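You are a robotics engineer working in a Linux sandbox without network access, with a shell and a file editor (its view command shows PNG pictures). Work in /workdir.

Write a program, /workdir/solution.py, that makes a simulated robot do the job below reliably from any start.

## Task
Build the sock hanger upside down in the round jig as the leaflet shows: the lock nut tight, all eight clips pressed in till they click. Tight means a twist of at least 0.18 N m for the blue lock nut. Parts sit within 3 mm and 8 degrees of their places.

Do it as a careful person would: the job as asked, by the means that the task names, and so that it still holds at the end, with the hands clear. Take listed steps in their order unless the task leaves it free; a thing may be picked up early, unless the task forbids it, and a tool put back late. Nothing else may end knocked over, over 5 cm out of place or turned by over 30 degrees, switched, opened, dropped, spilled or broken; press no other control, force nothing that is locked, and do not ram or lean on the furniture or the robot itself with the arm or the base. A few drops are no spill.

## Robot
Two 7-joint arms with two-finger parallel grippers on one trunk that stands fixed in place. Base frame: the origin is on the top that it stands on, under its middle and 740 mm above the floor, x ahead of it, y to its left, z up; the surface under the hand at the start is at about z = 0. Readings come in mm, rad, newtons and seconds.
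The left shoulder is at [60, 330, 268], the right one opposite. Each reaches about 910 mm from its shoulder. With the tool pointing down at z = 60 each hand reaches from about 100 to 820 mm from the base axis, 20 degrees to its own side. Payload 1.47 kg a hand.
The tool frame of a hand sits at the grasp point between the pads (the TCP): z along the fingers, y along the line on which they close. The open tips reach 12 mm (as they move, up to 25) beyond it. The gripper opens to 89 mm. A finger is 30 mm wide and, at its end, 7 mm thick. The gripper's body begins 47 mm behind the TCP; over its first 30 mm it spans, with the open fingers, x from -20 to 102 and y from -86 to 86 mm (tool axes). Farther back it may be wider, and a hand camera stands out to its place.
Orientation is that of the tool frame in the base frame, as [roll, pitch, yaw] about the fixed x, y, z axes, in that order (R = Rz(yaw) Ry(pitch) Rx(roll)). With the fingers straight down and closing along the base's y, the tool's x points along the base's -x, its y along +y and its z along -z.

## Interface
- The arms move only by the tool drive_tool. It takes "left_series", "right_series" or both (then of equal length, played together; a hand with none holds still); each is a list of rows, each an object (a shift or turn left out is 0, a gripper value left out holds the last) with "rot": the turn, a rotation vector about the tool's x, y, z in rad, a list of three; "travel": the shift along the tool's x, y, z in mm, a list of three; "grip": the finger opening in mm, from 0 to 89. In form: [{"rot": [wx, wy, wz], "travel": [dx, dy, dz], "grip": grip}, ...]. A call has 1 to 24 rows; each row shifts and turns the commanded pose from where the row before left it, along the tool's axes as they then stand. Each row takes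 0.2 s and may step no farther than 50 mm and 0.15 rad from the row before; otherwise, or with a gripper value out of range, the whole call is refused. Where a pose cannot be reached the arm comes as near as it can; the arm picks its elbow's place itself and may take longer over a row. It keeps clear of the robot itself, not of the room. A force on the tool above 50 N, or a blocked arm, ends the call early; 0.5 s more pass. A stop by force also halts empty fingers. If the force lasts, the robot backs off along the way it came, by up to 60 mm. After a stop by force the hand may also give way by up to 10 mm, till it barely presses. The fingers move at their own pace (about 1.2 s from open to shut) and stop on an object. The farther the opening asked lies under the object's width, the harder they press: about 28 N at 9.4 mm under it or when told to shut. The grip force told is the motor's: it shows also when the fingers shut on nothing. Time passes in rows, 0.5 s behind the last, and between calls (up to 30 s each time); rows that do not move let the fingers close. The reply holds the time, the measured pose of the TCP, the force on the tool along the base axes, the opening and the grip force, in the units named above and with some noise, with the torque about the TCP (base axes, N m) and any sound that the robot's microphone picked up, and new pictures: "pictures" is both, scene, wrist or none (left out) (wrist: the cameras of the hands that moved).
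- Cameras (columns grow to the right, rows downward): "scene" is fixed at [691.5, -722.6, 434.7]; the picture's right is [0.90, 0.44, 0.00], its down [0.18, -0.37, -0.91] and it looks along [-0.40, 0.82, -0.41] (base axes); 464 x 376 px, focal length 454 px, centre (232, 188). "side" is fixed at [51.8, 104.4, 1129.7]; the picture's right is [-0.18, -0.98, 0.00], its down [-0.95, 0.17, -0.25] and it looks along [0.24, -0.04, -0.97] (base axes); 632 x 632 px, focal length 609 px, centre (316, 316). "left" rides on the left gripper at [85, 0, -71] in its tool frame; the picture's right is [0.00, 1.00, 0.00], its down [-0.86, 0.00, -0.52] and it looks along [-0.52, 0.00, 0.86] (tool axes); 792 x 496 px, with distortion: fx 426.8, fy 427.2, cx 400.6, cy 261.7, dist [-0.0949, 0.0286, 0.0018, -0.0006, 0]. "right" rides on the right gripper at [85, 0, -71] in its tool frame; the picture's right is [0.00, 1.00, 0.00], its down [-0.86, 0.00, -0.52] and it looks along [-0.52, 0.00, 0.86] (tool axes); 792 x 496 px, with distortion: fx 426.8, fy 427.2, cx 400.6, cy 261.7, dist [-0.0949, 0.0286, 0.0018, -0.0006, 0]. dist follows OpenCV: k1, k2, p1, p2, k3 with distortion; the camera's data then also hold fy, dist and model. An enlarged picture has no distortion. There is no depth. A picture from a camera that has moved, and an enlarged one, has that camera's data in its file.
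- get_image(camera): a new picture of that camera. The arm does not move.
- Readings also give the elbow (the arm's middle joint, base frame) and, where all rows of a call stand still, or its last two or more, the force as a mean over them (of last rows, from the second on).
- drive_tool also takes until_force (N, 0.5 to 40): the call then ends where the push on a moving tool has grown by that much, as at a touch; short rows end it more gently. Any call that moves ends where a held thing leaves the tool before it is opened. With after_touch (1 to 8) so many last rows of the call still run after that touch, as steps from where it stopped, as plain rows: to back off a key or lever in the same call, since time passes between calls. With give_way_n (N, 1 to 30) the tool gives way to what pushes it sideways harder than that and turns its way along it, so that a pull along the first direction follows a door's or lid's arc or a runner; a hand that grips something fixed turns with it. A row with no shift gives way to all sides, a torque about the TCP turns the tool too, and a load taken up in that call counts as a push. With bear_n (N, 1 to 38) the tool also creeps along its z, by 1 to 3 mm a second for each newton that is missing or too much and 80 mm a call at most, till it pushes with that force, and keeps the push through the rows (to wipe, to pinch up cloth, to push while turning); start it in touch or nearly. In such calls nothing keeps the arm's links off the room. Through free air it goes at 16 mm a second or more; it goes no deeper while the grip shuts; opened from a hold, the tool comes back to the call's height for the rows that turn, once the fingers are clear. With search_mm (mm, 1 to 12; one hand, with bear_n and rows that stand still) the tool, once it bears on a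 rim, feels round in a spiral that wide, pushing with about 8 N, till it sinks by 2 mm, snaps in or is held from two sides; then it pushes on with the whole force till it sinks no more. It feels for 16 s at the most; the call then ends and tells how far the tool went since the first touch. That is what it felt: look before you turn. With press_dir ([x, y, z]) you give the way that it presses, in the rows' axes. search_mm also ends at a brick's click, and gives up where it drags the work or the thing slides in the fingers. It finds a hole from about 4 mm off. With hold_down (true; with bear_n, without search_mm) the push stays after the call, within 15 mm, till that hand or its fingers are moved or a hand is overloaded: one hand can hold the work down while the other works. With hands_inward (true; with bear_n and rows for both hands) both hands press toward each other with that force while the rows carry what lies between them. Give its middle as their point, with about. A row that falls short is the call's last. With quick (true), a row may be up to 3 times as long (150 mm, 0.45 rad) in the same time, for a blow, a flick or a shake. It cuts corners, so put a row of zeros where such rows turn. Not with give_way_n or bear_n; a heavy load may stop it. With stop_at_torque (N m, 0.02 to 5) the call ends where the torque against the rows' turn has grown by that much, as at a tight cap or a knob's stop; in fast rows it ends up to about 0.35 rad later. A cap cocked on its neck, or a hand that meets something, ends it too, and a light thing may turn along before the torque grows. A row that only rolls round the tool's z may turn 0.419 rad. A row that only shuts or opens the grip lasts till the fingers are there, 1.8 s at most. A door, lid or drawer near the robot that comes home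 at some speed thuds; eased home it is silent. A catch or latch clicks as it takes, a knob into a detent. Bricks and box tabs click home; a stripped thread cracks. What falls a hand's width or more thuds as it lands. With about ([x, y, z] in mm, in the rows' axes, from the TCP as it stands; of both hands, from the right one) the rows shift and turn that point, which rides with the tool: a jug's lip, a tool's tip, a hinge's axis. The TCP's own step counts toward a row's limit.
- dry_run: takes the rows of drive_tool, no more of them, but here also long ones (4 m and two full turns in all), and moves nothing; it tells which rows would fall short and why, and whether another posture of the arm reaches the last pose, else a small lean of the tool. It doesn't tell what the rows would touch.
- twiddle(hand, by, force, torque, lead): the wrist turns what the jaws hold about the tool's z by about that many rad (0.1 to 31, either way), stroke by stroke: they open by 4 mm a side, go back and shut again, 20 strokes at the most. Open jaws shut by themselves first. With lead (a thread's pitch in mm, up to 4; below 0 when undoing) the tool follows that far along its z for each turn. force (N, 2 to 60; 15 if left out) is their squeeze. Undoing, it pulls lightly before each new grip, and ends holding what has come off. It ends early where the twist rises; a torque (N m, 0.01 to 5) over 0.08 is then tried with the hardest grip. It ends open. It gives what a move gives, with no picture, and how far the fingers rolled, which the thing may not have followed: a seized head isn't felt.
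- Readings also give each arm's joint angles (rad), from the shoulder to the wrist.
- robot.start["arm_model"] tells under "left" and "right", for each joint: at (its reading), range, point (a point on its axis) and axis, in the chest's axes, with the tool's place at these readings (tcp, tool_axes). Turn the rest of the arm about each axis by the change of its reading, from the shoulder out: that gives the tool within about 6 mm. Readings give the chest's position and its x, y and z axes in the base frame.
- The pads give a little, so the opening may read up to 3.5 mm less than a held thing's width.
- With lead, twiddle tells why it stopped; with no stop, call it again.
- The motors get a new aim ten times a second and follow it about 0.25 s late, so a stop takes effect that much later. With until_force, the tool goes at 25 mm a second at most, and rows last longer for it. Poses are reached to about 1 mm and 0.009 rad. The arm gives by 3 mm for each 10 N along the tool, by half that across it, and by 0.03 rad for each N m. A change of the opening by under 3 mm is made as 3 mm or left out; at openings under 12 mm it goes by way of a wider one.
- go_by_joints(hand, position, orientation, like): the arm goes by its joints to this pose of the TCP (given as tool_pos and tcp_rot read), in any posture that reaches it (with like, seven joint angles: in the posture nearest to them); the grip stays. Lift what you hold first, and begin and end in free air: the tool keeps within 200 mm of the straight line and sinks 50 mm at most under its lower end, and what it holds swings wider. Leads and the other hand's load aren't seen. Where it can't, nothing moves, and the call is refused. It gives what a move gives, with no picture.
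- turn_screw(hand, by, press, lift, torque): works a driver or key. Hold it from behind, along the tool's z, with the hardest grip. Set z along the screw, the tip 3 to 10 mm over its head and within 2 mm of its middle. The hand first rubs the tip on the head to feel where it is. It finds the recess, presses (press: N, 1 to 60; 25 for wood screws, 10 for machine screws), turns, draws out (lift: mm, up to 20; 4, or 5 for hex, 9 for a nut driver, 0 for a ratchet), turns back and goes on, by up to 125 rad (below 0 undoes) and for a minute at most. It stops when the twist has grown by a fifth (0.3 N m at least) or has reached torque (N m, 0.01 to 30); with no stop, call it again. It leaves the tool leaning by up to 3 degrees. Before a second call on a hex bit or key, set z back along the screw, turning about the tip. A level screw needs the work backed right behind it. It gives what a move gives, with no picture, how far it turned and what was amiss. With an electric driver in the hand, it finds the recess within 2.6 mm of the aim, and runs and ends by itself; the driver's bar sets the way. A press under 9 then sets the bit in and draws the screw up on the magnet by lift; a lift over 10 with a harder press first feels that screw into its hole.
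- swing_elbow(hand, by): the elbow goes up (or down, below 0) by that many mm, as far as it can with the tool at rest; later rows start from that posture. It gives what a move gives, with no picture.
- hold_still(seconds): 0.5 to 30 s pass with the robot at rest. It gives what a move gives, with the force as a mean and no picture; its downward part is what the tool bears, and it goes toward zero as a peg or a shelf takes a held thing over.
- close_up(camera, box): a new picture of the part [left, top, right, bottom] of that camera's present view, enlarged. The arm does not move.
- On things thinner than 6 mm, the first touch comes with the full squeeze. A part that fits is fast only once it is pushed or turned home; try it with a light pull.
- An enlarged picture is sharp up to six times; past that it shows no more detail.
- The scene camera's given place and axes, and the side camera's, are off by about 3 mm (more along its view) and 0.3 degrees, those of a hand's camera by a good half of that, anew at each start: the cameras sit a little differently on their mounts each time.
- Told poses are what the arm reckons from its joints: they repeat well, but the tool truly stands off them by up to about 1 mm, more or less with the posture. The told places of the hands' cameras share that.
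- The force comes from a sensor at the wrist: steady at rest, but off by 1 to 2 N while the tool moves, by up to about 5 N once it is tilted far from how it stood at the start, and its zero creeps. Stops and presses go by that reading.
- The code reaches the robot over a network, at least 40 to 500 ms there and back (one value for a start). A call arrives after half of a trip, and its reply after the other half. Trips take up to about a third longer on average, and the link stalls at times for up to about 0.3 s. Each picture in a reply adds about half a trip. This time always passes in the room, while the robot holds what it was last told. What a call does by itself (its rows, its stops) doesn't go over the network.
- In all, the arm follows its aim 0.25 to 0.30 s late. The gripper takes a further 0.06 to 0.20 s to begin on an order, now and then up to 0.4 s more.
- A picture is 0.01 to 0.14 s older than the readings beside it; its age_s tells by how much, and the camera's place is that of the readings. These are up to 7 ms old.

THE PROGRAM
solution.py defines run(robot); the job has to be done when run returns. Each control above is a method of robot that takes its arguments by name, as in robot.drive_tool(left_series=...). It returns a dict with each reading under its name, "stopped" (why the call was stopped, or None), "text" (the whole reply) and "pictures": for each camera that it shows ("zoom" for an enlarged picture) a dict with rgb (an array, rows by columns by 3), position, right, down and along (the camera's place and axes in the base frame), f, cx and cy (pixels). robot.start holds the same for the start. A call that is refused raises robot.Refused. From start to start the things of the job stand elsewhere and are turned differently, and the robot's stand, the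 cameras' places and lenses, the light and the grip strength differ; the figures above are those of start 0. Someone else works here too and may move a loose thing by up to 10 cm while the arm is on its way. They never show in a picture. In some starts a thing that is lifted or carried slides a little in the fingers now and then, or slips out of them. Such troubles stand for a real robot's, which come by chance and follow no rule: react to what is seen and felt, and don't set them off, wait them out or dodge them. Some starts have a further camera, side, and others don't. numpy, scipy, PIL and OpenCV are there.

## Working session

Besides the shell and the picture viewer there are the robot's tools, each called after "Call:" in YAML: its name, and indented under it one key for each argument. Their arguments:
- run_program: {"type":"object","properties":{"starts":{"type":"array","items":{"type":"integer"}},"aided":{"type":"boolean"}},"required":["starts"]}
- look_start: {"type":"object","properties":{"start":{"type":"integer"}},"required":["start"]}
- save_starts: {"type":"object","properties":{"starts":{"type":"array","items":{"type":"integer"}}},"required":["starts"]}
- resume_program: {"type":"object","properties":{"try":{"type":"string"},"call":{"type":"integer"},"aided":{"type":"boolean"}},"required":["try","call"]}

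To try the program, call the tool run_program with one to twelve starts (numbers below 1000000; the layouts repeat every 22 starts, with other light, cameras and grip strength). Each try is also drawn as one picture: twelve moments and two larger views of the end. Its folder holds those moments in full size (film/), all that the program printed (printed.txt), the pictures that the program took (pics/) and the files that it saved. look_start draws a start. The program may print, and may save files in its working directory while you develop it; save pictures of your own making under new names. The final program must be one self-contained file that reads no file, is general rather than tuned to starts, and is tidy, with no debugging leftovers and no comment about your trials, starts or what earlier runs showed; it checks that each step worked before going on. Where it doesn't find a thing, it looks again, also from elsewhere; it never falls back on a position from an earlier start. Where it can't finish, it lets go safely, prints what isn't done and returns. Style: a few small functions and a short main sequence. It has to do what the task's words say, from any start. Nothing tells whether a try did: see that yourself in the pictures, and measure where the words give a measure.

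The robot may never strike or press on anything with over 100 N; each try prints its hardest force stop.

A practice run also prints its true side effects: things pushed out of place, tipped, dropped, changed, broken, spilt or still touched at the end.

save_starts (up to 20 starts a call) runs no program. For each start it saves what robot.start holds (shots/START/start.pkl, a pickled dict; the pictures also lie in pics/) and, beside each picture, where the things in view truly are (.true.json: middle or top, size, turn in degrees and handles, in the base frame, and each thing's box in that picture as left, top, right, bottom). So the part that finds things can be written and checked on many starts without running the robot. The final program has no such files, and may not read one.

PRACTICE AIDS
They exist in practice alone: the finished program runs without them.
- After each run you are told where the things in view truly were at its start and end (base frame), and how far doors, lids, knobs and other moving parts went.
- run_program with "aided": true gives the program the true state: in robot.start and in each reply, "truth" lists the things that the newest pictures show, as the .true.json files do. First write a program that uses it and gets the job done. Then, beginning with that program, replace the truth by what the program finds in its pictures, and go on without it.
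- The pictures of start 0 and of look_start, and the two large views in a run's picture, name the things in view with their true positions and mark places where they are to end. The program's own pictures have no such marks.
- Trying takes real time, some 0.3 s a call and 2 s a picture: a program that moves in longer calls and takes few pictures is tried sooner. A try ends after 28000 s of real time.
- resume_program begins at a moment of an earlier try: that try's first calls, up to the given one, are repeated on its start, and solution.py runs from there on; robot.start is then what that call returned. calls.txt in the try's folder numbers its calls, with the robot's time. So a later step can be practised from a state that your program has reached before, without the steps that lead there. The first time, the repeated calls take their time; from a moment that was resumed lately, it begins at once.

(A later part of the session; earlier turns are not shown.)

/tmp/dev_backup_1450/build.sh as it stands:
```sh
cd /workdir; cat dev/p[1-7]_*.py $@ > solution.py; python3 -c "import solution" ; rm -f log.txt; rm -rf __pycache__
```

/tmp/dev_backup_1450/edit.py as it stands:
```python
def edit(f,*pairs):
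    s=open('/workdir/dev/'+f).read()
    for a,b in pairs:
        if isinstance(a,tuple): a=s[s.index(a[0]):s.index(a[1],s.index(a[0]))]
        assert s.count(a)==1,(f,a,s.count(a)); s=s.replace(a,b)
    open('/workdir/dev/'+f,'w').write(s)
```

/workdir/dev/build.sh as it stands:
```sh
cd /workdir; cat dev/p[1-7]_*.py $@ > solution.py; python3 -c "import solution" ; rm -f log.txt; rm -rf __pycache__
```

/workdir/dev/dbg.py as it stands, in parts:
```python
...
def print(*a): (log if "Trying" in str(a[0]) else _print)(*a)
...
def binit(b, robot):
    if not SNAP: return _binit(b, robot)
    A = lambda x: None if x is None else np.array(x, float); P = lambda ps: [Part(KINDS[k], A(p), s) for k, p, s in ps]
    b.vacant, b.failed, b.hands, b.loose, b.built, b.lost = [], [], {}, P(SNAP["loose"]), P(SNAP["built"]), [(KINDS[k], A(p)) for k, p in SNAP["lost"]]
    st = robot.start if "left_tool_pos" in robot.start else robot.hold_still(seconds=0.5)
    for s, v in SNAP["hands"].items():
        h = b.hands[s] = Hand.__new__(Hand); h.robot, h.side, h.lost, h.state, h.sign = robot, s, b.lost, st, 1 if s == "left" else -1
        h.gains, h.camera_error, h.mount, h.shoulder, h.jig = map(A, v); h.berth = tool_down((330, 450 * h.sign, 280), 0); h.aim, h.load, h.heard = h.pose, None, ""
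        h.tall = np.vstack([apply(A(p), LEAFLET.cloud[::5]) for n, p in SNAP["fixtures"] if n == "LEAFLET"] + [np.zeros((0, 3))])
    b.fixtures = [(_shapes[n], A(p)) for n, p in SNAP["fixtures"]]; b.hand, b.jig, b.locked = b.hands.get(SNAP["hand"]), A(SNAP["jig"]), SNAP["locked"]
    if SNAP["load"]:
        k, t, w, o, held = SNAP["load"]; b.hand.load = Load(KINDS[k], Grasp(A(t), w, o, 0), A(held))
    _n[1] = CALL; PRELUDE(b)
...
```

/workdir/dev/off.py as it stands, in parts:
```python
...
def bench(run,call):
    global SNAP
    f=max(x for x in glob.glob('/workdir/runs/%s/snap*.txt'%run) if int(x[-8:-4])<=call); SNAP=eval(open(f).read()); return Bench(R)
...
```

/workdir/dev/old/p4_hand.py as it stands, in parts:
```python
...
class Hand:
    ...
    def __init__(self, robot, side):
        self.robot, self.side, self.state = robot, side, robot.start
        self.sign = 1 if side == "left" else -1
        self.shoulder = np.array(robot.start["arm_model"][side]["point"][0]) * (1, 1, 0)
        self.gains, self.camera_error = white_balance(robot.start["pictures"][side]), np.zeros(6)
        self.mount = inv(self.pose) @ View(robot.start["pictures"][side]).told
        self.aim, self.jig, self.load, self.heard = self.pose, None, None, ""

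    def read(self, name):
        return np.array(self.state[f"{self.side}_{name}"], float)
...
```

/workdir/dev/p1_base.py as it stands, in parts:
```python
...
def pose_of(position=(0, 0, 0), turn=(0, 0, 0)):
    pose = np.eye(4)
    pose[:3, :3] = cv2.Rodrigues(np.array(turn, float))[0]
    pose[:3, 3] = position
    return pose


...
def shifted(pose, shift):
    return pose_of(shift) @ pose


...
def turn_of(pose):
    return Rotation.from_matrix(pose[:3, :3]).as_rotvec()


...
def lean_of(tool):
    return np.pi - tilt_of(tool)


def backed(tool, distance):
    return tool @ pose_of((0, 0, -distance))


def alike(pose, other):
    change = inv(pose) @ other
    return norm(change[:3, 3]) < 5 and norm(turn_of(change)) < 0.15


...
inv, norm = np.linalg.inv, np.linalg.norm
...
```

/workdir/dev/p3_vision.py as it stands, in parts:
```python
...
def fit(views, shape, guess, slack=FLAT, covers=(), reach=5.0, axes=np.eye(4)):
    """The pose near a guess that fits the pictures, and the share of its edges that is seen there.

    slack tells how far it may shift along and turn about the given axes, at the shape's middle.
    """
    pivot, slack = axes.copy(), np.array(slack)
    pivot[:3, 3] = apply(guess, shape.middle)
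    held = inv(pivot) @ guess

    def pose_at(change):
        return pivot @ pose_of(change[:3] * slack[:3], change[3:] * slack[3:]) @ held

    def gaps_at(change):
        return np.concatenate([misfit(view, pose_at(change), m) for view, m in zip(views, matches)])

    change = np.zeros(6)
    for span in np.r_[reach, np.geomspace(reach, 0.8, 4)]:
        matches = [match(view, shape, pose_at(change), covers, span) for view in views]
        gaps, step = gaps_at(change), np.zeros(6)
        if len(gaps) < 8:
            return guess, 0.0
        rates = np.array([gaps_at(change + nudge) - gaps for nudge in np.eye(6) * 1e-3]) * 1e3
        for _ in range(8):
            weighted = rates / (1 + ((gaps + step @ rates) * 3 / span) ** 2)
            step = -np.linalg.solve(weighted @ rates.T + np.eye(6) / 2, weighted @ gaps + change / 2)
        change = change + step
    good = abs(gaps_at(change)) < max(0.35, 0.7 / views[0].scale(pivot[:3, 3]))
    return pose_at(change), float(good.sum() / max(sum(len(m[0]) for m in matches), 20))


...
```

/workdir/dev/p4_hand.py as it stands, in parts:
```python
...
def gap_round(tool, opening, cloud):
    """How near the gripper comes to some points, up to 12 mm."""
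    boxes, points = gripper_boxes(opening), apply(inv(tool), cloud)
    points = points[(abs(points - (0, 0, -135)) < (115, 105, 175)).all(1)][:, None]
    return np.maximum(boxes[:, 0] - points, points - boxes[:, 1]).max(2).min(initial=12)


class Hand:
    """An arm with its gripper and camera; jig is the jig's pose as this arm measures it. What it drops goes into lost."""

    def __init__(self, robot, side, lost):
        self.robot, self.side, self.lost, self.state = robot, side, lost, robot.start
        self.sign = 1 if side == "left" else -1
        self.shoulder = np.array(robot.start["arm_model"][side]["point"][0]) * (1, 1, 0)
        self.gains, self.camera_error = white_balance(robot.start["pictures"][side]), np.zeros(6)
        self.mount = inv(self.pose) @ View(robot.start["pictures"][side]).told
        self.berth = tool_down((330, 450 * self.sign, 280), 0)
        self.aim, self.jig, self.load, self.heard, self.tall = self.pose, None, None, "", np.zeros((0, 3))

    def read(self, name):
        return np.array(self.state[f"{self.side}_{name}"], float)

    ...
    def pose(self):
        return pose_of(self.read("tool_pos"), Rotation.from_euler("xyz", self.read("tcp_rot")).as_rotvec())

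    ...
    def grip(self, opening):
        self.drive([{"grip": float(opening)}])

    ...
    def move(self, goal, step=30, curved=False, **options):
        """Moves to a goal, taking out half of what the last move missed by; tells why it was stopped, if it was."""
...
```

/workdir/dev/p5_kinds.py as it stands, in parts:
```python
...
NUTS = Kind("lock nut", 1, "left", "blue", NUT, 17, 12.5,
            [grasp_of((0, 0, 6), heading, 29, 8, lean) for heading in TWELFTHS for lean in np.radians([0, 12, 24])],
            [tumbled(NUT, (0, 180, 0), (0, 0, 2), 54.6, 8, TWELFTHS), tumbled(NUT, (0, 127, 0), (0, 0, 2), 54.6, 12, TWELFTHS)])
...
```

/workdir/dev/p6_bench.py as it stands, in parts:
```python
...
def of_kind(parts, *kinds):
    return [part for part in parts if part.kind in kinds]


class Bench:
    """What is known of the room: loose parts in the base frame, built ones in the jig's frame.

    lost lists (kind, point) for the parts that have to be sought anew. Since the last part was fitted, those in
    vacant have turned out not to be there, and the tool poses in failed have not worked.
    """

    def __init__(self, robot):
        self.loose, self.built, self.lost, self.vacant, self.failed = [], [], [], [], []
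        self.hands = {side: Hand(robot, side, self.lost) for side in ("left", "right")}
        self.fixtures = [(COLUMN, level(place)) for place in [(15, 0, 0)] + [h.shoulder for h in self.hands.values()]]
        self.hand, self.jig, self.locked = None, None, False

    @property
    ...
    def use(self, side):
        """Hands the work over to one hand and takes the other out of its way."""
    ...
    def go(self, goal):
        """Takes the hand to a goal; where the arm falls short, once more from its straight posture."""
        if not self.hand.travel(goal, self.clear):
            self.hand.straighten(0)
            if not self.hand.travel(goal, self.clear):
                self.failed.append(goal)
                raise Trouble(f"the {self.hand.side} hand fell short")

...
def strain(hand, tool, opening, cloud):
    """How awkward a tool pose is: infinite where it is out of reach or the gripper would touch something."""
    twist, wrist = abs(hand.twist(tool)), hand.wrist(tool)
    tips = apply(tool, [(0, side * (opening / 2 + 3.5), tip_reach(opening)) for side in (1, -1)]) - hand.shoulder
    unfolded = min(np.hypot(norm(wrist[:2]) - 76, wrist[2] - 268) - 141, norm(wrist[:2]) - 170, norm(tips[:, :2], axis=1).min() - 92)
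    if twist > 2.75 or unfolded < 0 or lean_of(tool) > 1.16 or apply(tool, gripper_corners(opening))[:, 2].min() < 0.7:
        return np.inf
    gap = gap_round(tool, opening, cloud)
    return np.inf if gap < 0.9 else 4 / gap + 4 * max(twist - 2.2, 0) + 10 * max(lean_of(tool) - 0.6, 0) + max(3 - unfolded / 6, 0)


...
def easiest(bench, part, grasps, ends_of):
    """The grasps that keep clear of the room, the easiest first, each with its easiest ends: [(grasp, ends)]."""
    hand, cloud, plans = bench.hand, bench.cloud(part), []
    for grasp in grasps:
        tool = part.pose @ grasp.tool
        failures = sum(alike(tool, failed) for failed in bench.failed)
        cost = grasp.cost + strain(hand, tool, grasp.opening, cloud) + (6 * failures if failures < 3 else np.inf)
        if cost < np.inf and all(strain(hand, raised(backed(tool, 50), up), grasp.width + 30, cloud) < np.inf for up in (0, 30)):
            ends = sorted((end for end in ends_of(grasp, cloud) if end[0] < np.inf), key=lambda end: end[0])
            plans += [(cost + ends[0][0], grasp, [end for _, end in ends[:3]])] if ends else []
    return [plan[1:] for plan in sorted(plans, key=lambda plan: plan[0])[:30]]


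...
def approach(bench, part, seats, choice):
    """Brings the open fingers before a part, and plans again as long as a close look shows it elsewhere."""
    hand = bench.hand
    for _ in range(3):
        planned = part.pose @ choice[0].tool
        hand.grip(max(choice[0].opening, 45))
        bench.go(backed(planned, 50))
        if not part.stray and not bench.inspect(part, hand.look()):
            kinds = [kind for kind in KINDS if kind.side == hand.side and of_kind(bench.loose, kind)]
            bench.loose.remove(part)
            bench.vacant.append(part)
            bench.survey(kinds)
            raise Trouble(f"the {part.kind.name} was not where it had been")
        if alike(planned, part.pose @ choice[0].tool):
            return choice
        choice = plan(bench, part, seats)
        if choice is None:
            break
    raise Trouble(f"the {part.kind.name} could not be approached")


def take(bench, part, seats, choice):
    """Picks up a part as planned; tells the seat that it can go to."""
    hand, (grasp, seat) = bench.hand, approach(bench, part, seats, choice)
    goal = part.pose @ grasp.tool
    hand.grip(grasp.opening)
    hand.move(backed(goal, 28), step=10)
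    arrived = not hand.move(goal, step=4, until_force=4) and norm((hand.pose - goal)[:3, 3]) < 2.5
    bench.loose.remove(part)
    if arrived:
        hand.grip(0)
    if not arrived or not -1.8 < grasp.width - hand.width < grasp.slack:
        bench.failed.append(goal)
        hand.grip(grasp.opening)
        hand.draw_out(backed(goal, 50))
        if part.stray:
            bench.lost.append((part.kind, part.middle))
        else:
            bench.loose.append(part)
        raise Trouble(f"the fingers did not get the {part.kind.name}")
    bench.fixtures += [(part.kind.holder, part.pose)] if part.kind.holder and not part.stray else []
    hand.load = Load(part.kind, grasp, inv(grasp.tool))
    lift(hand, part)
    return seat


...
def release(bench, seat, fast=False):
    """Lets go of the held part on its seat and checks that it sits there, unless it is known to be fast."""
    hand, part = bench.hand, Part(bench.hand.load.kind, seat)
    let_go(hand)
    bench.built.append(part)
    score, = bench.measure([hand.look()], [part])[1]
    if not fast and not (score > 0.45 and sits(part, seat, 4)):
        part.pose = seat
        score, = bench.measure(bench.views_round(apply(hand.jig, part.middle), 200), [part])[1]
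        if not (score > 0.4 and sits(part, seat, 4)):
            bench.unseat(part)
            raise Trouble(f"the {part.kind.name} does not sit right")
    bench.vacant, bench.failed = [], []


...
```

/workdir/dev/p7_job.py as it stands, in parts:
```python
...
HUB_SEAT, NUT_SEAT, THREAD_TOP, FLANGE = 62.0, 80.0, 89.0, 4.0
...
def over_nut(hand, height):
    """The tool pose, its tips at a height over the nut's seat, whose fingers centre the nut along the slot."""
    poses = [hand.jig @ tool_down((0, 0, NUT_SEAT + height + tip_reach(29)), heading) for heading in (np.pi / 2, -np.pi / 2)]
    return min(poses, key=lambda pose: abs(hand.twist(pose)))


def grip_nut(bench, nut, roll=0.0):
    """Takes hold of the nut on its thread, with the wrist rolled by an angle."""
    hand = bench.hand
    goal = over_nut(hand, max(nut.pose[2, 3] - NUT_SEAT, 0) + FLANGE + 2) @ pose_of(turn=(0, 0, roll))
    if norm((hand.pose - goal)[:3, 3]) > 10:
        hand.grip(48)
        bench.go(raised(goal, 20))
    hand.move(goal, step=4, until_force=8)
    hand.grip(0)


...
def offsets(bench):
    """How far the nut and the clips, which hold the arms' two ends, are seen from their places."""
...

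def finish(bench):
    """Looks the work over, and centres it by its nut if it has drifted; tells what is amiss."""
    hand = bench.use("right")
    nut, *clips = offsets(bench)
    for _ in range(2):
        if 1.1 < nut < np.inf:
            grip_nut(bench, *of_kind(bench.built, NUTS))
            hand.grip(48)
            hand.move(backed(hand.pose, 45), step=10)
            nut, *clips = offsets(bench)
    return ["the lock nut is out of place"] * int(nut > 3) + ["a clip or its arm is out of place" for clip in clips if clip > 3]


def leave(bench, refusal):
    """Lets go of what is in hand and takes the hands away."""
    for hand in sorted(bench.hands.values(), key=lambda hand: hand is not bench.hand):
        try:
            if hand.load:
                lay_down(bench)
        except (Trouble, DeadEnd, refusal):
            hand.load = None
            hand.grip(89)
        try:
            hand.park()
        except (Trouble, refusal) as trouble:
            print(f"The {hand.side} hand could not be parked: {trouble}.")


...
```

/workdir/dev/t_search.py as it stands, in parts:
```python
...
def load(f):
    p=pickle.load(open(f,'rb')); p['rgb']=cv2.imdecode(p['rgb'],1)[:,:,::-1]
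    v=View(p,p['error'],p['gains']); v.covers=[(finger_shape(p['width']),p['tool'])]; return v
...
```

```bash
cd /workdir && ls runs | tail -50 | tr '\n' ' '; echo; grep -H FINAL runs/04[4-8]*/log.txt | cut -c1-260
```

```text
016_start9 017_start9 018_start0 019_start0 020_start11 020_start14 020_start16 020_start19 020_start4 020_start9 021_start4 024_start4 025_start4 026_start14 026_start18 026_start31 026_start38 026_start4 026_start5 027_start4 028_start4 029_start4 030_start4 031_start4 032_start4 033_start4 034_start4 035_start4 036_start4 037_start4 038_start4 039_start4 040_start4 041_start4 042_start4 043_start4 044_start4 045_start4 046_start4 047_start10 047_start12 047_start13 047_start15 047_start17 048_start29 048_start32 048_start35 048_start37 048_start39 048_start53 
runs/048_start39/log.txt:FINAL [(0.69, -2.5, 0.0), (0.73, -0.0, -0.7), (0.65, -2.0, 2.5), (0.57, -0.3, -2.4), (0.82, -2.9, 0.5), (0.68, 0.6, 1.6), (0.59, -3.5, -0.8), (0.68, 1.2, 0.6), (0.7, -1.2, 2.7)]
runs/048_start39/log.txt:FINAL [(0.71, -1.6, -0.1), (0.75, 0.7, -0.6), (0.69, -1.0, 2.5), (0.55, 0.1, -2.1), (0.83, -1.9, -0.3), (0.71, 0.7, 1.7), (0.66, -2.6, -0.2), (0.66, 1.3, 0.2), (0.73, -0.6, 2.1)]
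runs/048_start39/log.txt:FINAL [(0.69, -1.4, -0.1), (0.68, 0.6, -0.6), (0.66, -1.0, 2.2), (0.47, -0.1, -1.9), (0.74, -1.7, -0.4), (0.69, 0.7, 1.5), (0.55, -2.4, -0.2), (0.65, 1.1, 0.4), (0.65, -0.5, 2.0)]
```

```bash
cd /workdir && f=runs/048_start39/log.txt; n=$(grep -n "^flange" $f | cut -d: -f1 | head -1); tail -n +$n $f | grep -E "^flange|BUILT|bear_n|FINAL|fit measure (teal|orange|NUT)|calib" | cut -c1-230 | tail -60
```

```text
  . r 2131.3 drive 6 {'bear_n': 1, 'give_way_n': 1} [299.6 -16.9 124.8] F [1.  1.8 0.9] T [0.15 0.08 0.02] w 11.8 J3 -0.7 
  . r 2133.5 drive 6 {'bear_n': 1, 'give_way_n': 1} [299.6 -16.8 124.8] F [ 0.1 -0.3  1.5] T [0.09 0.1  0.01] w 11.8 J3 -0.7 
BUILT clip [-65.54 64.67 87.00 | 0.00 0.00 -47.83]
   fit measure teal 0.77 n159 d [0.10 -0.03 0.00 | -0.00 0.00 -0.05]
   fit measure orange 0.76 n136 d [-0.40 -2.27 -0.00 | 0.00 0.00 3.23]
  . r 2399.3 drive 6 {'bear_n': 12, 'give_way_n': 1.5} [431.1 -13.6 125. ] F [ 0.5 -0.8 10.9] T [0.12 0.1  0.04] w 11.8 J3 -0.8 
  . r 2401.6 drive 6 {'bear_n': 18, 'give_way_n': 1.5} [431.2 -13.5 124.9] F [-0.6 -2.6 18.5] T [0.06 0.16 0.04] w 11.8 J3 -0.8 
  . r 2403.8 drive 6 {'bear_n': 24, 'give_way_n': 1.5} [430.8 -14.1 124.1] F [-0.2 -1.7 23.2] T [0.09 0.23 0.06] w 11.8 J3 -0.8 heard: snap
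  . r 2405.9 drive 6 {'bear_n': 1, 'give_way_n': 1} [429.8 -15.3 124.4] F [ 1.9 -0.2  1.5] T [0.15 0.14 0.01] w 11.8 J3 -0.8 
  . r 2408.1 drive 6 {'bear_n': 1, 'give_way_n': 1} [430.1 -15.1 124.3] F [-0.1 -0.6  3.5] T [0.13 0.2  0.02] w 11.8 J3 -0.8 
BUILT clip [-64.29 -65.11 87.00 | -0.01 0.00 -137.81]
   fit measure teal 0.88 n100 d [0.09 -3.11 0.00 | -0.00 0.00 2.03]
  . r 2458.3 drive 6 {'bear_n': 12, 'give_way_n': 1.5} [365.8 180.5 135. ] F [ 0.4 -0.9 10.4] T [0.09 0.18 0.06] w 11.8 J3 -0.5 
  . r 2460.5 drive 6 {'bear_n': 18, 'give_way_n': 1.5} [365.9 180.5 135. ] F [ 1.1 -0.7 16.7] T [0.13 0.21 0.06] w 11.8 J3 -0.5 
  . r 2462.7 drive 6 {'bear_n': 24, 'give_way_n': 1.5} [365.8 180.3 135. ] F [ 1.5 -0.3 22.8] T [0.17 0.17 0.05] w 11.8 J3 -0.5 
  . r 2465.0 drive 6 {'bear_n': 30, 'give_way_n': 1.5} [366.1 180.3 134.9] F [ 0.6 -0.1 29.4] T [0.19 0.12 0.06] w 11.8 J3 -0.5 
  . r 2467.2 drive 6 {'bear_n': 34, 'give_way_n': 1.5} [366.  180.1 134.9] F [ 1.1 -0.5 33.1] T [0.18 0.13 0.06] w 11.8 J3 -0.5 
  . r 2469.4 drive 6 {'bear_n': 38, 'give_way_n': 1.5} [365.9 179.6 135.1] F [ 0.9 -0.2 37.4] T [0.24 0.15 0.06] w 11.8 J3 -0.5 
  . r 2471.6 drive 6 {'bear_n': 1, 'give_way_n': 1} [363.5 172.8 125.8] F [ 2.3 -1.2  1.6] T [0.06 0.08 0.05] w 11.8 J3 -0.5 
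  . r 2473.9 drive 6 {'bear_n': 1, 'give_way_n': 1} [363.8 173.  125.8] F [ 1.5 -1.1  1.2] T [0.05 0.11 0.05] w 11.8 J3 -0.5 
   fit measure teal 0.83 n87 d [-4.29 3.22 0.00 | -0.00 0.00 -1.39]
  . r 2539.2 drive 6 {'bear_n': 12, 'give_way_n': 1.5} [364.8 171.7 126.4] F [ 0.7 -1.4 10.4] T [0.09 0.09 0.05] w 11.8 J3 -0.5 
  . r 2541.5 drive 6 {'bear_n': 18, 'give_way_n': 1.5} [365.1 171.5 126.2] F [ 0.2 -0.9 16.8] T [0.09 0.12 0.06] w 11.8 J3 -0.5 
  . r 2543.7 drive 6 {'bear_n': 24, 'give_way_n': 1.5} [365.1 172.3 125.1] F [ 1.   0.3 22.6] T [-0.04  0.13 -0.02] w 11.8 J3 -0.5 heard: snap
  . r 2545.9 drive 6 {'bear_n': 1, 'give_way_n': 1} [364.  171.5 125.2] F [ 1.2 -0.1  2.4] T [0.   0.11 0.05] w 11.8 J3 -0.5 
  . r 2548.1 drive 6 {'bear_n': 1, 'give_way_n': 1} [364.  171.5 125.2] F [1.7 0.5 1. ] T [0.05 0.08 0.05] w 11.8 J3 -0.5 
BUILT clip [124.46 0.61 86.99 | -0.00 0.00 -179.73]
   fit measure teal 0.76 n97 d [-0.11 -0.58 0.00 | 0.00 0.00 0.40]
  . r 2597.8 drive 6 {'bear_n': 12, 'give_way_n': 1.5} [236.7  51.4 125.7] F [ 1.4 -0.9 12.4] T [0.06 0.09 0.05] w 11.8 J3 -0.7 
  . r 2600.1 drive 6 {'bear_n': 18, 'give_way_n': 1.5} [236.5  51.6 125.6] F [ 0.7 -1.8 18.4] T [0.   0.11 0.05] w 11.8 J3 -0.7 
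  . r 2602.4 drive 6 {'bear_n': 24, 'give_way_n': 1.5} [236.6  51.5 125.5] F [ 0.1 -2.1 25.4] T [0.02 0.11 0.05] w 11.8 J3 -0.7 
  . r 2604.7 drive 6 {'bear_n': 30, 'give_way_n': 1.5} [236.4  50.9 124.6] F [ 0.5 -0.6 28. ] T [0.01 0.13 0.04] w 11.8 J3 -0.7 heard: snap
  . r 2607.1 drive 6 {'bear_n': 1, 'give_way_n': 1} [235.9  49.4 124.7] F [0.3 0.7 3.2] T [0.12 0.12 0.08] w 11.8 J3 -0.6 
  . r 2609.3 drive 6 {'bear_n': 1, 'give_way_n': 1} [235.9  49.5 124.8] F [0.9 1.5 0.6] T [0.15 0.08 0.09] w 11.8 J3 -0.6 
BUILT clip [-0.06 128.97 86.96 | -0.00 0.00 90.00]
   fit measure teal 0.96 n134 d [4.30 -2.84 -0.00 | 0.00 -0.00 1.87]
  . r 2655.2 drive 6 {'bear_n': 12, 'give_way_n': 1.5} [366.4 -81.4 124.9] F [ 0.8 -0.7 10.9] T [0.06 0.07 0.04] w 11.8 J3 -0.6 heard: snap
  . r 2657.4 drive 6 {'bear_n': 1, 'give_way_n': 1} [364.9 -82.4 125.1] F [2.3 1.  0.3] T [ 0.09 -0.03 -0.04] w 11.8 J3 -0.6 
  . r 2659.6 drive 6 {'bear_n': 1, 'give_way_n': 1} [365.1 -82.4 125.1] F [ 1.  -0.4  1.5] T [ 0.07  0.03 -0.02] w 11.8 J3 -0.6 
BUILT clip [-130.27 -0.09 87.00 | 0.00 0.00 -1.34]
   fit measure teal 0.81 n95 d [-0.85 -3.60 0.00 | 0.00 0.00 2.77]
  . r 2706.1 drive 6 {'bear_n': 12, 'give_way_n': 1.5} [492.1  51.2 126.9] F [-3.4 -2.9 11.7] T [-0.05  0.27  0.04] w 11.8 J3 -0.4 
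  . r 2708.4 drive 6 {'bear_n': 18, 'give_way_n': 1.5} [491.8  51.  126.8] F [-0.2 -0.4 16.6] T [0.07 0.1  0.04] w 11.8 J3 -0.4 
  . r 2710.7 drive 6 {'bear_n': 24, 'give_way_n': 1.5} [491.4  50.8 126.6] F [-0.6 -1.5 23.3] T [-0.01  0.09  0.04] w 11.8 J3 -0.4 
  . r 2713.0 drive 6 {'bear_n': 30, 'give_way_n': 1.5} [491.1  50.9 125.9] F [ 0.1 -0.8 29.8] T [-0.01  0.17  0.05] w 11.8 J3 -0.4 heard: snap
  . r 2715.3 drive 6 {'bear_n': 1, 'give_way_n': 1} [490.5  50.  126.1] F [2.6 0.8 2.4] T [0.02 0.13 0.06] w 11.8 J3 -0.4 
  . r 2717.5 drive 6 {'bear_n': 1, 'give_way_n': 1} [490.6  50.1 126.1] F [2.7 0.3 0.6] T [0.04 0.07 0.05] w 11.8 J3 -0.4 
BUILT clip [0.54 -127.09 87.00 | 0.00 0.00 -89.37]
   fit measure orange 0.89 n83 d [-3.01 0.39 0.00 | 0.00 0.00 0.40]
  . r 2766.3 drive 6 {'bear_n': 12, 'give_way_n': 1.5} [428.7 113.8 125.6] F [ 0.9 -0.1 10.6] T [0.03 0.11 0.04] w 11.8 J3 -0.4 
  . r 2768.6 drive 6 {'bear_n': 18, 'give_way_n': 1.5} [428.4 113.9 124.8] F [-0.7 -1.  16.5] T [-0.08  0.19  0.03] w 11.8 J3 -0.4 heard: snap
  . r 2770.8 drive 6 {'bear_n': 1, 'give_way_n': 1} [427.4 112.7 125. ] F [1.8 0.8 1.7] T [0.06 0.08 0.03] w 11.8 J3 -0.4 
  . r 2773.0 drive 6 {'bear_n': 1, 'give_way_n': 1} [427.3 113.  124.9] F [ 1.3 -0.7  1.8] T [0.04 0.09 0.06] w 11.8 J3 -0.4 
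BUILT clip [63.62 -62.34 87.00 | -0.00 0.00 134.13]
   fit measure NUT 0.69 n148 d [1.35 2.15 -0.00 | 0.00 0.01 -2.22]
FINAL [(0.69, -2.5, 0.0), (0.73, -0.0, -0.7), (0.65, -2.0, 2.5), (0.57, -0.3, -2.4), (0.82, -2.9, 0.5), (0.68, 0.6, 1.6), (0.59, -3.5, -0.8), (0.68, 1.2, 0.6), (0.7, -1.2, 2.7)]
   fit measure NUT 0.71 n148 d [0.73 1.48 -0.00 | 0.00 0.00 -3.10]
FINAL [(0.71, -1.6, -0.1), (0.75, 0.7, -0.6), (0.69, -1.0, 2.5), (0.55, 0.1, -2.1), (0.83, -1.9, -0.3), (0.71, 0.7, 1.7), (0.66, -2.6, -0.2), (0.66, 1.3, 0.2), (0.73, -0.6, 2.1)]
   fit measure NUT 0.69 n148 d [0.55 1.33 -0.00 | -0.00 0.00 -1.47]
FINAL [(0.69, -1.4, -0.1), (0.68, 0.6, -0.6), (0.66, -1.0, 2.2), (0.47, -0.1, -1.9), (0.74, -1.7, -0.4), (0.69, 0.7, 1.5), (0.55, -2.4, -0.2), (0.65, 1.1, 0.4), (0.65, -0.5, 2.0)]
```

```bash
cd /workdir && cat > /tmp/e.py <<'EOF'
exec(open('/workdir/dev/edit.py').read())
edit('p1_base.py',
 ('''def alike(pose, other):
    change = inv(pose) @ other
    return norm(change[:3, 3]) < 5 and norm(turn_of(change)) < 0.15
''','''def alike(pose, other, within=5):
    return bool(norm((pose - other)[:3, 3]) < within and norm(turn_of(inv(pose) @ other)) < 0.15)
'''))
edit('p3_vision.py', ('max(sum(len(m[0]) for m in matches), 20))','max(sum(len(m[0]) for m in matches), 20 * len(views)))'))
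edit('p4_hand.py',
 ('''    """An arm with its gripper and camera; jig is the jig's pose as this arm measures it. What it drops goes into lost."""
''','''    """An arm with its gripper and camera.

    jig is the jig's pose as this arm measures it, tall holds points that it has to pass over, and failed the tool
    poses that have not worked since it last fitted a part. What it drops goes into lost.
    """
'''),
 ('''        self.aim, self.jig, self.load, self.heard, self.tall = self.pose, None, None, "", np.zeros((0, 3))
''','''        self.aim, self.jig, self.load, self.heard = self.pose, None, None, ""
        self.tall, self.failed = np.zeros((0, 3)), []
'''))
edit('p6_bench.py',
 ('''    lost lists (kind, point) for the parts that have to be sought anew. Since the last part was fitted, those in
    vacant have turned out not to be there, and the tool poses in failed have not worked.
''','''    lost lists (kind, point) for the parts that have to be sought anew, and vacant the waiting parts that have
    turned out not to be there since the last one was fitted.
'''),
 ('self.loose, self.built, self.lost, self.vacant, self.failed = [], [], [], [], []','self.loose, self.built, self.lost, self.vacant = [], [], [], []'),
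 ('                self.failed.append(goal)\n','                self.hand.failed.append(goal)\n'),
 ('''    gap = gap_round(tool, opening, cloud)
    return np.inf if gap < 0.9 else 4 / gap + 4 * max(twist - 2.2, 0) + 10 * max(lean_of(tool) - 0.6, 0) + max(3 - unfolded / 6, 0)
''','''    gap, failures = gap_round(tool, opening, cloud), sum(alike(tool, failed, 70) for failed in hand.failed)
    if gap < 0.9 or failures > 2:
        return np.inf
    return 4 / gap + 6 * failures + 4 * max(twist - 2.2, 0) + 10 * max(lean_of(tool) - 0.6, 0) + max(3 - unfolded / 6, 0)
'''),
 ('''        failures = sum(alike(tool, failed) for failed in bench.failed)
        cost = grasp.cost + strain(hand, tool, grasp.opening, cloud) + (6 * failures if failures < 3 else np.inf)
''','''        cost = grasp.cost + strain(hand, tool, grasp.opening, cloud)
'''),
 ('        bench.failed.append(goal)\n','        hand.failed.append(goal)\n'),
 ('''        bench.loose.remove(part)
        bench.lost.append((part.kind, part.middle))
    part.cornered = True
''','''        bench.loose.remove(part)
        bench.vacant.append(part)
        bench.lost.append((part.kind, part.middle))
    part.cornered = True
'''),
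 ('    bench.vacant, bench.failed = [], []\n','    bench.vacant, hand.failed = [], []\n'))
edit('p7_job.py',
 ('''def grip_nut(bench, nut, roll=0.0):
    """Takes hold of the nut on its thread, with the wrist rolled by an angle."""
    hand = bench.hand
    goal = over_nut(hand, max(nut.pose[2, 3] - NUT_SEAT, 0) + FLANGE + 2) @ pose_of(turn=(0, 0, roll))
''','''def grip_nut(bench, nut, roll=0.0, along=0.0):
    """Takes hold of the nut on its thread, with the wrist rolled by an angle and shifted along the slot."""
    hand = bench.hand
    goal = over_nut(hand, max(nut.pose[2, 3] - NUT_SEAT, 0) + FLANGE + 2) @ pose_of(turn=(0, 0, roll))
    goal = shifted(goal, along * hand.jig[:3, 0])
'''),
 (('def finish(bench):','def leave(bench'),'''def finish(bench):
    """Looks the work over, and slides it by its nut to the middle of the slot if it has drifted; tells what is amiss."""
    hand, (nut,), along = bench.use("right"), of_kind(bench.built, NUTS), 0.0
    centre, *clips = offsets(bench)
    for _ in range(5):
        if abs(nut.pose[0, 3]) > 0.6:
            along = np.clip(along - 0.6 * nut.pose[0, 3], -4, 4)
            grip_nut(bench, nut, along=along)
            hand.grip(48)
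            hand.move(backed(hand.pose, 45), step=10)
            centre, *clips = offsets(bench)
    return ["the lock nut is out of place"] * int(centre > 3) + ["a clip or its arm is out of place" for clip in clips if clip > 3]


'''))
EOF
python3 /tmp/e.py; cat dev/edit.py; sed -i 's/b.vacant, b.failed, b.hands, b.loose, b.built, b.lost = \[\], \[\], {}/b.vacant, b.hands, b.loose, b.built, b.lost = [], {}/; s/h.aim, h.load, h.heard = h.pose, None, ""/h.aim, h.load, h.heard, h.failed = h.pose, None, "", []/' dev/dbg.py; tail -32 dev/p7_job.py | head -14; grep -n "def finish" -A14 dev/p7_job.py; ls runs/048_start39 | grep -v "^v[0-9]" | tr '\n' ' '; grep ADVANCE runs/048_start39/log.txt | tail -3; grep -n failed dev/off.py
```

```text
def edit(f,*pairs):
    s=open('/workdir/dev/'+f).read()
    for a,b in pairs:
        if isinstance(a,tuple): a=s[s.index(a[0]):s.index(a[1],s.index(a[0]))]
        assert s.count(a)==1,(f,a,s.count(a)); s=s.replace(a,b)
    open('/workdir/dev/'+f,'w').write(s)
            grip_nut(bench, nut, along=along)
            hand.grip(48)
            hand.move(backed(hand.pose, 45), step=10)
            centre, *clips = offsets(bench)
    return ["the lock nut is out of place"] * int(centre > 3) + ["a clip or its arm is out of place" for clip in clips if clip > 3]


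def leave(bench, refusal):
    """Lets go of what is in hand and takes the hands away."""
    for hand in sorted(bench.hands.values(), key=lambda hand: hand is not bench.hand):
        try:
            if hand.load:
                lay_down(bench)
        except (Trouble, DeadEnd, refusal):
225:def finish(bench):
226-    """Looks the work over, and slides it by its nut to the middle of the slot if it has drifted; tells what is amiss."""
227-    hand, (nut,), along = bench.use("right"), of_kind(bench.built, NUTS), 0.0
228-    centre, *clips = offsets(bench)
229-    for _ in range(5):
230-        if abs(nut.pose[0, 3]) > 0.6:
231-            along = np.clip(along - 0.6 * nut.pose[0, 3], -4, 4)
232-            grip_nut(bench, nut, along=along)
233-            hand.grip(48)
234-            hand.move(backed(hand.pose, 45), step=10)
235-            centre, *clips = offsets(bench)
236-    return ["the lock nut is out of place"] * int(centre > 3) + ["a clip or its arm is out of place" for clip in clips if clip > 3]
237-
238-
239-def leave(bench, refusal):
calls.txt film film.png log.txt pics printed.txt snap0000.txt snap0042.txt snap0058.txt snap0096.txt snap0136.txt snap0161.txt snap0177.txt snap0214.txt snap0238.txt snap0262.txt snap0278.txt snap0315.txt snap0339.txt snap0363.txt snap0386.txt snap0407.txt snap0465.txt snap0490.txt snap0571.txt snap0589.txt snap0620.txt snap0658.txt snap0686.txt snap0717.txt snap0753.txt snap0790.txt snap0830.txt snap0846.txt snap0877.txt snap0925.txt snap0966.txt snap0982.txt snap1013.txt snap1056.txt snap1098.txt snap1129.txt snap1170.txt snap1201.txt snap1229.txt snap1260.txt solution.py ADVANCE 1201 16
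ADVANCE 1229 17
ADVANCE 1260 18
```

```bash
cd /workdir && ls shots | head -70 | tr '\n' ' '; f=$(ls shots/*/pics/*side.true.json | head -1); python3 -c "
import json,sys
d=json.load(open('$f')); print(type(d)); 
for t in (d if isinstance(d,list) else d.get('things',d))[:30]: print(str(t)[:260])"
```

```text
0 1 10 11 12 13 14 15 16 17 18 19 2 22 23 24 25 26 27 28 29 3 30 31 32 33 34 35 36 37 38 39 4 40 41 44 45 46 47 48 49 5 50 51 52 53 54 55 56 57 58 59 6 60 61 62 63 7 8 9 <class 'dict'>
{'name': 'white hanger hook', 'centre': [496.0, -138.0, 50.0], 'size': [44.0, 26.0, 91.0], 'yaw': -67.0, 'tilt': 0, 'foot_top_z': [4.0, 96.0], 'box': [394, 201, 408, 217]}
{'name': 'grey pinned hub', 'centre': [468.0, -280.0, 9.0], 'size': [59.0, 59.0, 17.0], 'yaw': -86.0, 'tilt': 0, 'foot_top_z': [0.0, 17.0], 'box': [458, 209, 486, 238]}
{'name': 'long teal arm', 'centre': [215.0, 243.0, 8.0], 'size': [123.0, 18.0, 15.0], 'yaw': -73.0, 'tilt': 0, 'foot_top_z': [0.0, 15.0], 'box': [197, 377, 259, 413]}
{'name': 'short orange arm', 'centre': [116.0, 433.0, 8.0], 'size': [87.0, 18.0, 15.0], 'yaw': -85.0, 'tilt': 0, 'foot_top_z': [0.0, 15.0], 'box': [107, 470, 119, 479]}
{'name': 'long teal arm', 'centre': [281.0, 300.0, 8.0], 'size': [123.0, 18.0, 15.0], 'yaw': -102.0, 'tilt': 0, 'foot_top_z': [0.0, 15.0], 'box': [160, 362, 226, 373]}
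{'name': 'short orange arm', 'centre': [253.0, 479.0, 8.0], 'size': [87.0, 18.0, 15.0], 'yaw': -52.0, 'tilt': 0, 'foot_top_z': [0.0, 15.0], 'box': [80, 379, 118, 418]}
{'name': 'long teal arm', 'centre': [342.0, 274.0, 8.0], 'size': [123.0, 18.0, 15.0], 'yaw': -79.0, 'tilt': 0, 'foot_top_z': [0.0, 15.0], 'box': [171, 318, 234, 347]}
{'name': 'short orange arm', 'centre': [333.0, 463.0, 8.0], 'size': [87.0, 18.0, 15.0], 'yaw': -95.0, 'tilt': 0, 'foot_top_z': [0.0, 15.0], 'box': [80, 347, 127, 361]}
{'name': 'long teal arm', 'centre': [412.0, 315.0, 8.0], 'size': [123.0, 18.0, 15.0], 'yaw': -66.0, 'tilt': 0, 'foot_top_z': [0.0, 15.0], 'box': [148, 281, 205, 322]}
{'name': 'short orange arm', 'centre': [477.0, 446.0, 8.0], 'size': [87.0, 18.0, 15.0], 'yaw': -64.0, 'tilt': 0, 'foot_top_z': [0.0, 15.0], 'box': [85, 274, 117, 296]}
{'name': 'yellow swivel clip', 'centre': [133.0, -125.0, 31.0], 'size': [15.0, 15.0, 50.0], 'yaw': -53.0, 'tilt': 0, 'foot_top_z': [6.0, 56.0], 'box': [428, 397, 441, 408]}
{'name': 'yellow swivel clip', 'centre': [161.0, -161.0, 31.0], 'size': [15.0, 15.0, 50.0], 'yaw': -53.0, 'tilt': 0, 'foot_top_z': [6.0, 56.0], 'box': [445, 378, 458, 390]}
{'name': 'yellow swivel clip', 'centre': [188.0, -198.0, 31.0], 'size': [15.0, 15.0, 50.0], 'yaw': -53.0, 'tilt': 0, 'foot_top_z': [6.0, 56.0], 'box': [461, 360, 474, 371]}
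{'name': 'yellow swivel clip', 'centre': [216.0, -235.0, 31.0], 'size': [15.0, 15.0, 50.0], 'yaw': -53.0, 'tilt': 0, 'foot_top_z': [6.0, 56.0], 'box': [477, 341, 490, 353]}
{'name': 'yellow swivel clip', 'centre': [174.0, -95.0, 31.0], 'size': [15.0, 15.0, 50.0], 'yaw': -53.0, 'tilt': 0, 'foot_top_z': [6.0, 56.0], 'box': [408, 378, 419, 389]}
{'name': 'yellow swivel clip', 'centre': [201.0, -132.0, 31.0], 'size': [15.0, 15.0, 50.0], 'yaw': -53.0, 'tilt': 0, 'foot_top_z': [6.0, 56.0], 'box': [424, 359, 436, 371]}
```

```bash
cd /workdir && sh dev/build.sh dev/dbg.py
```

```text
(no output)
```

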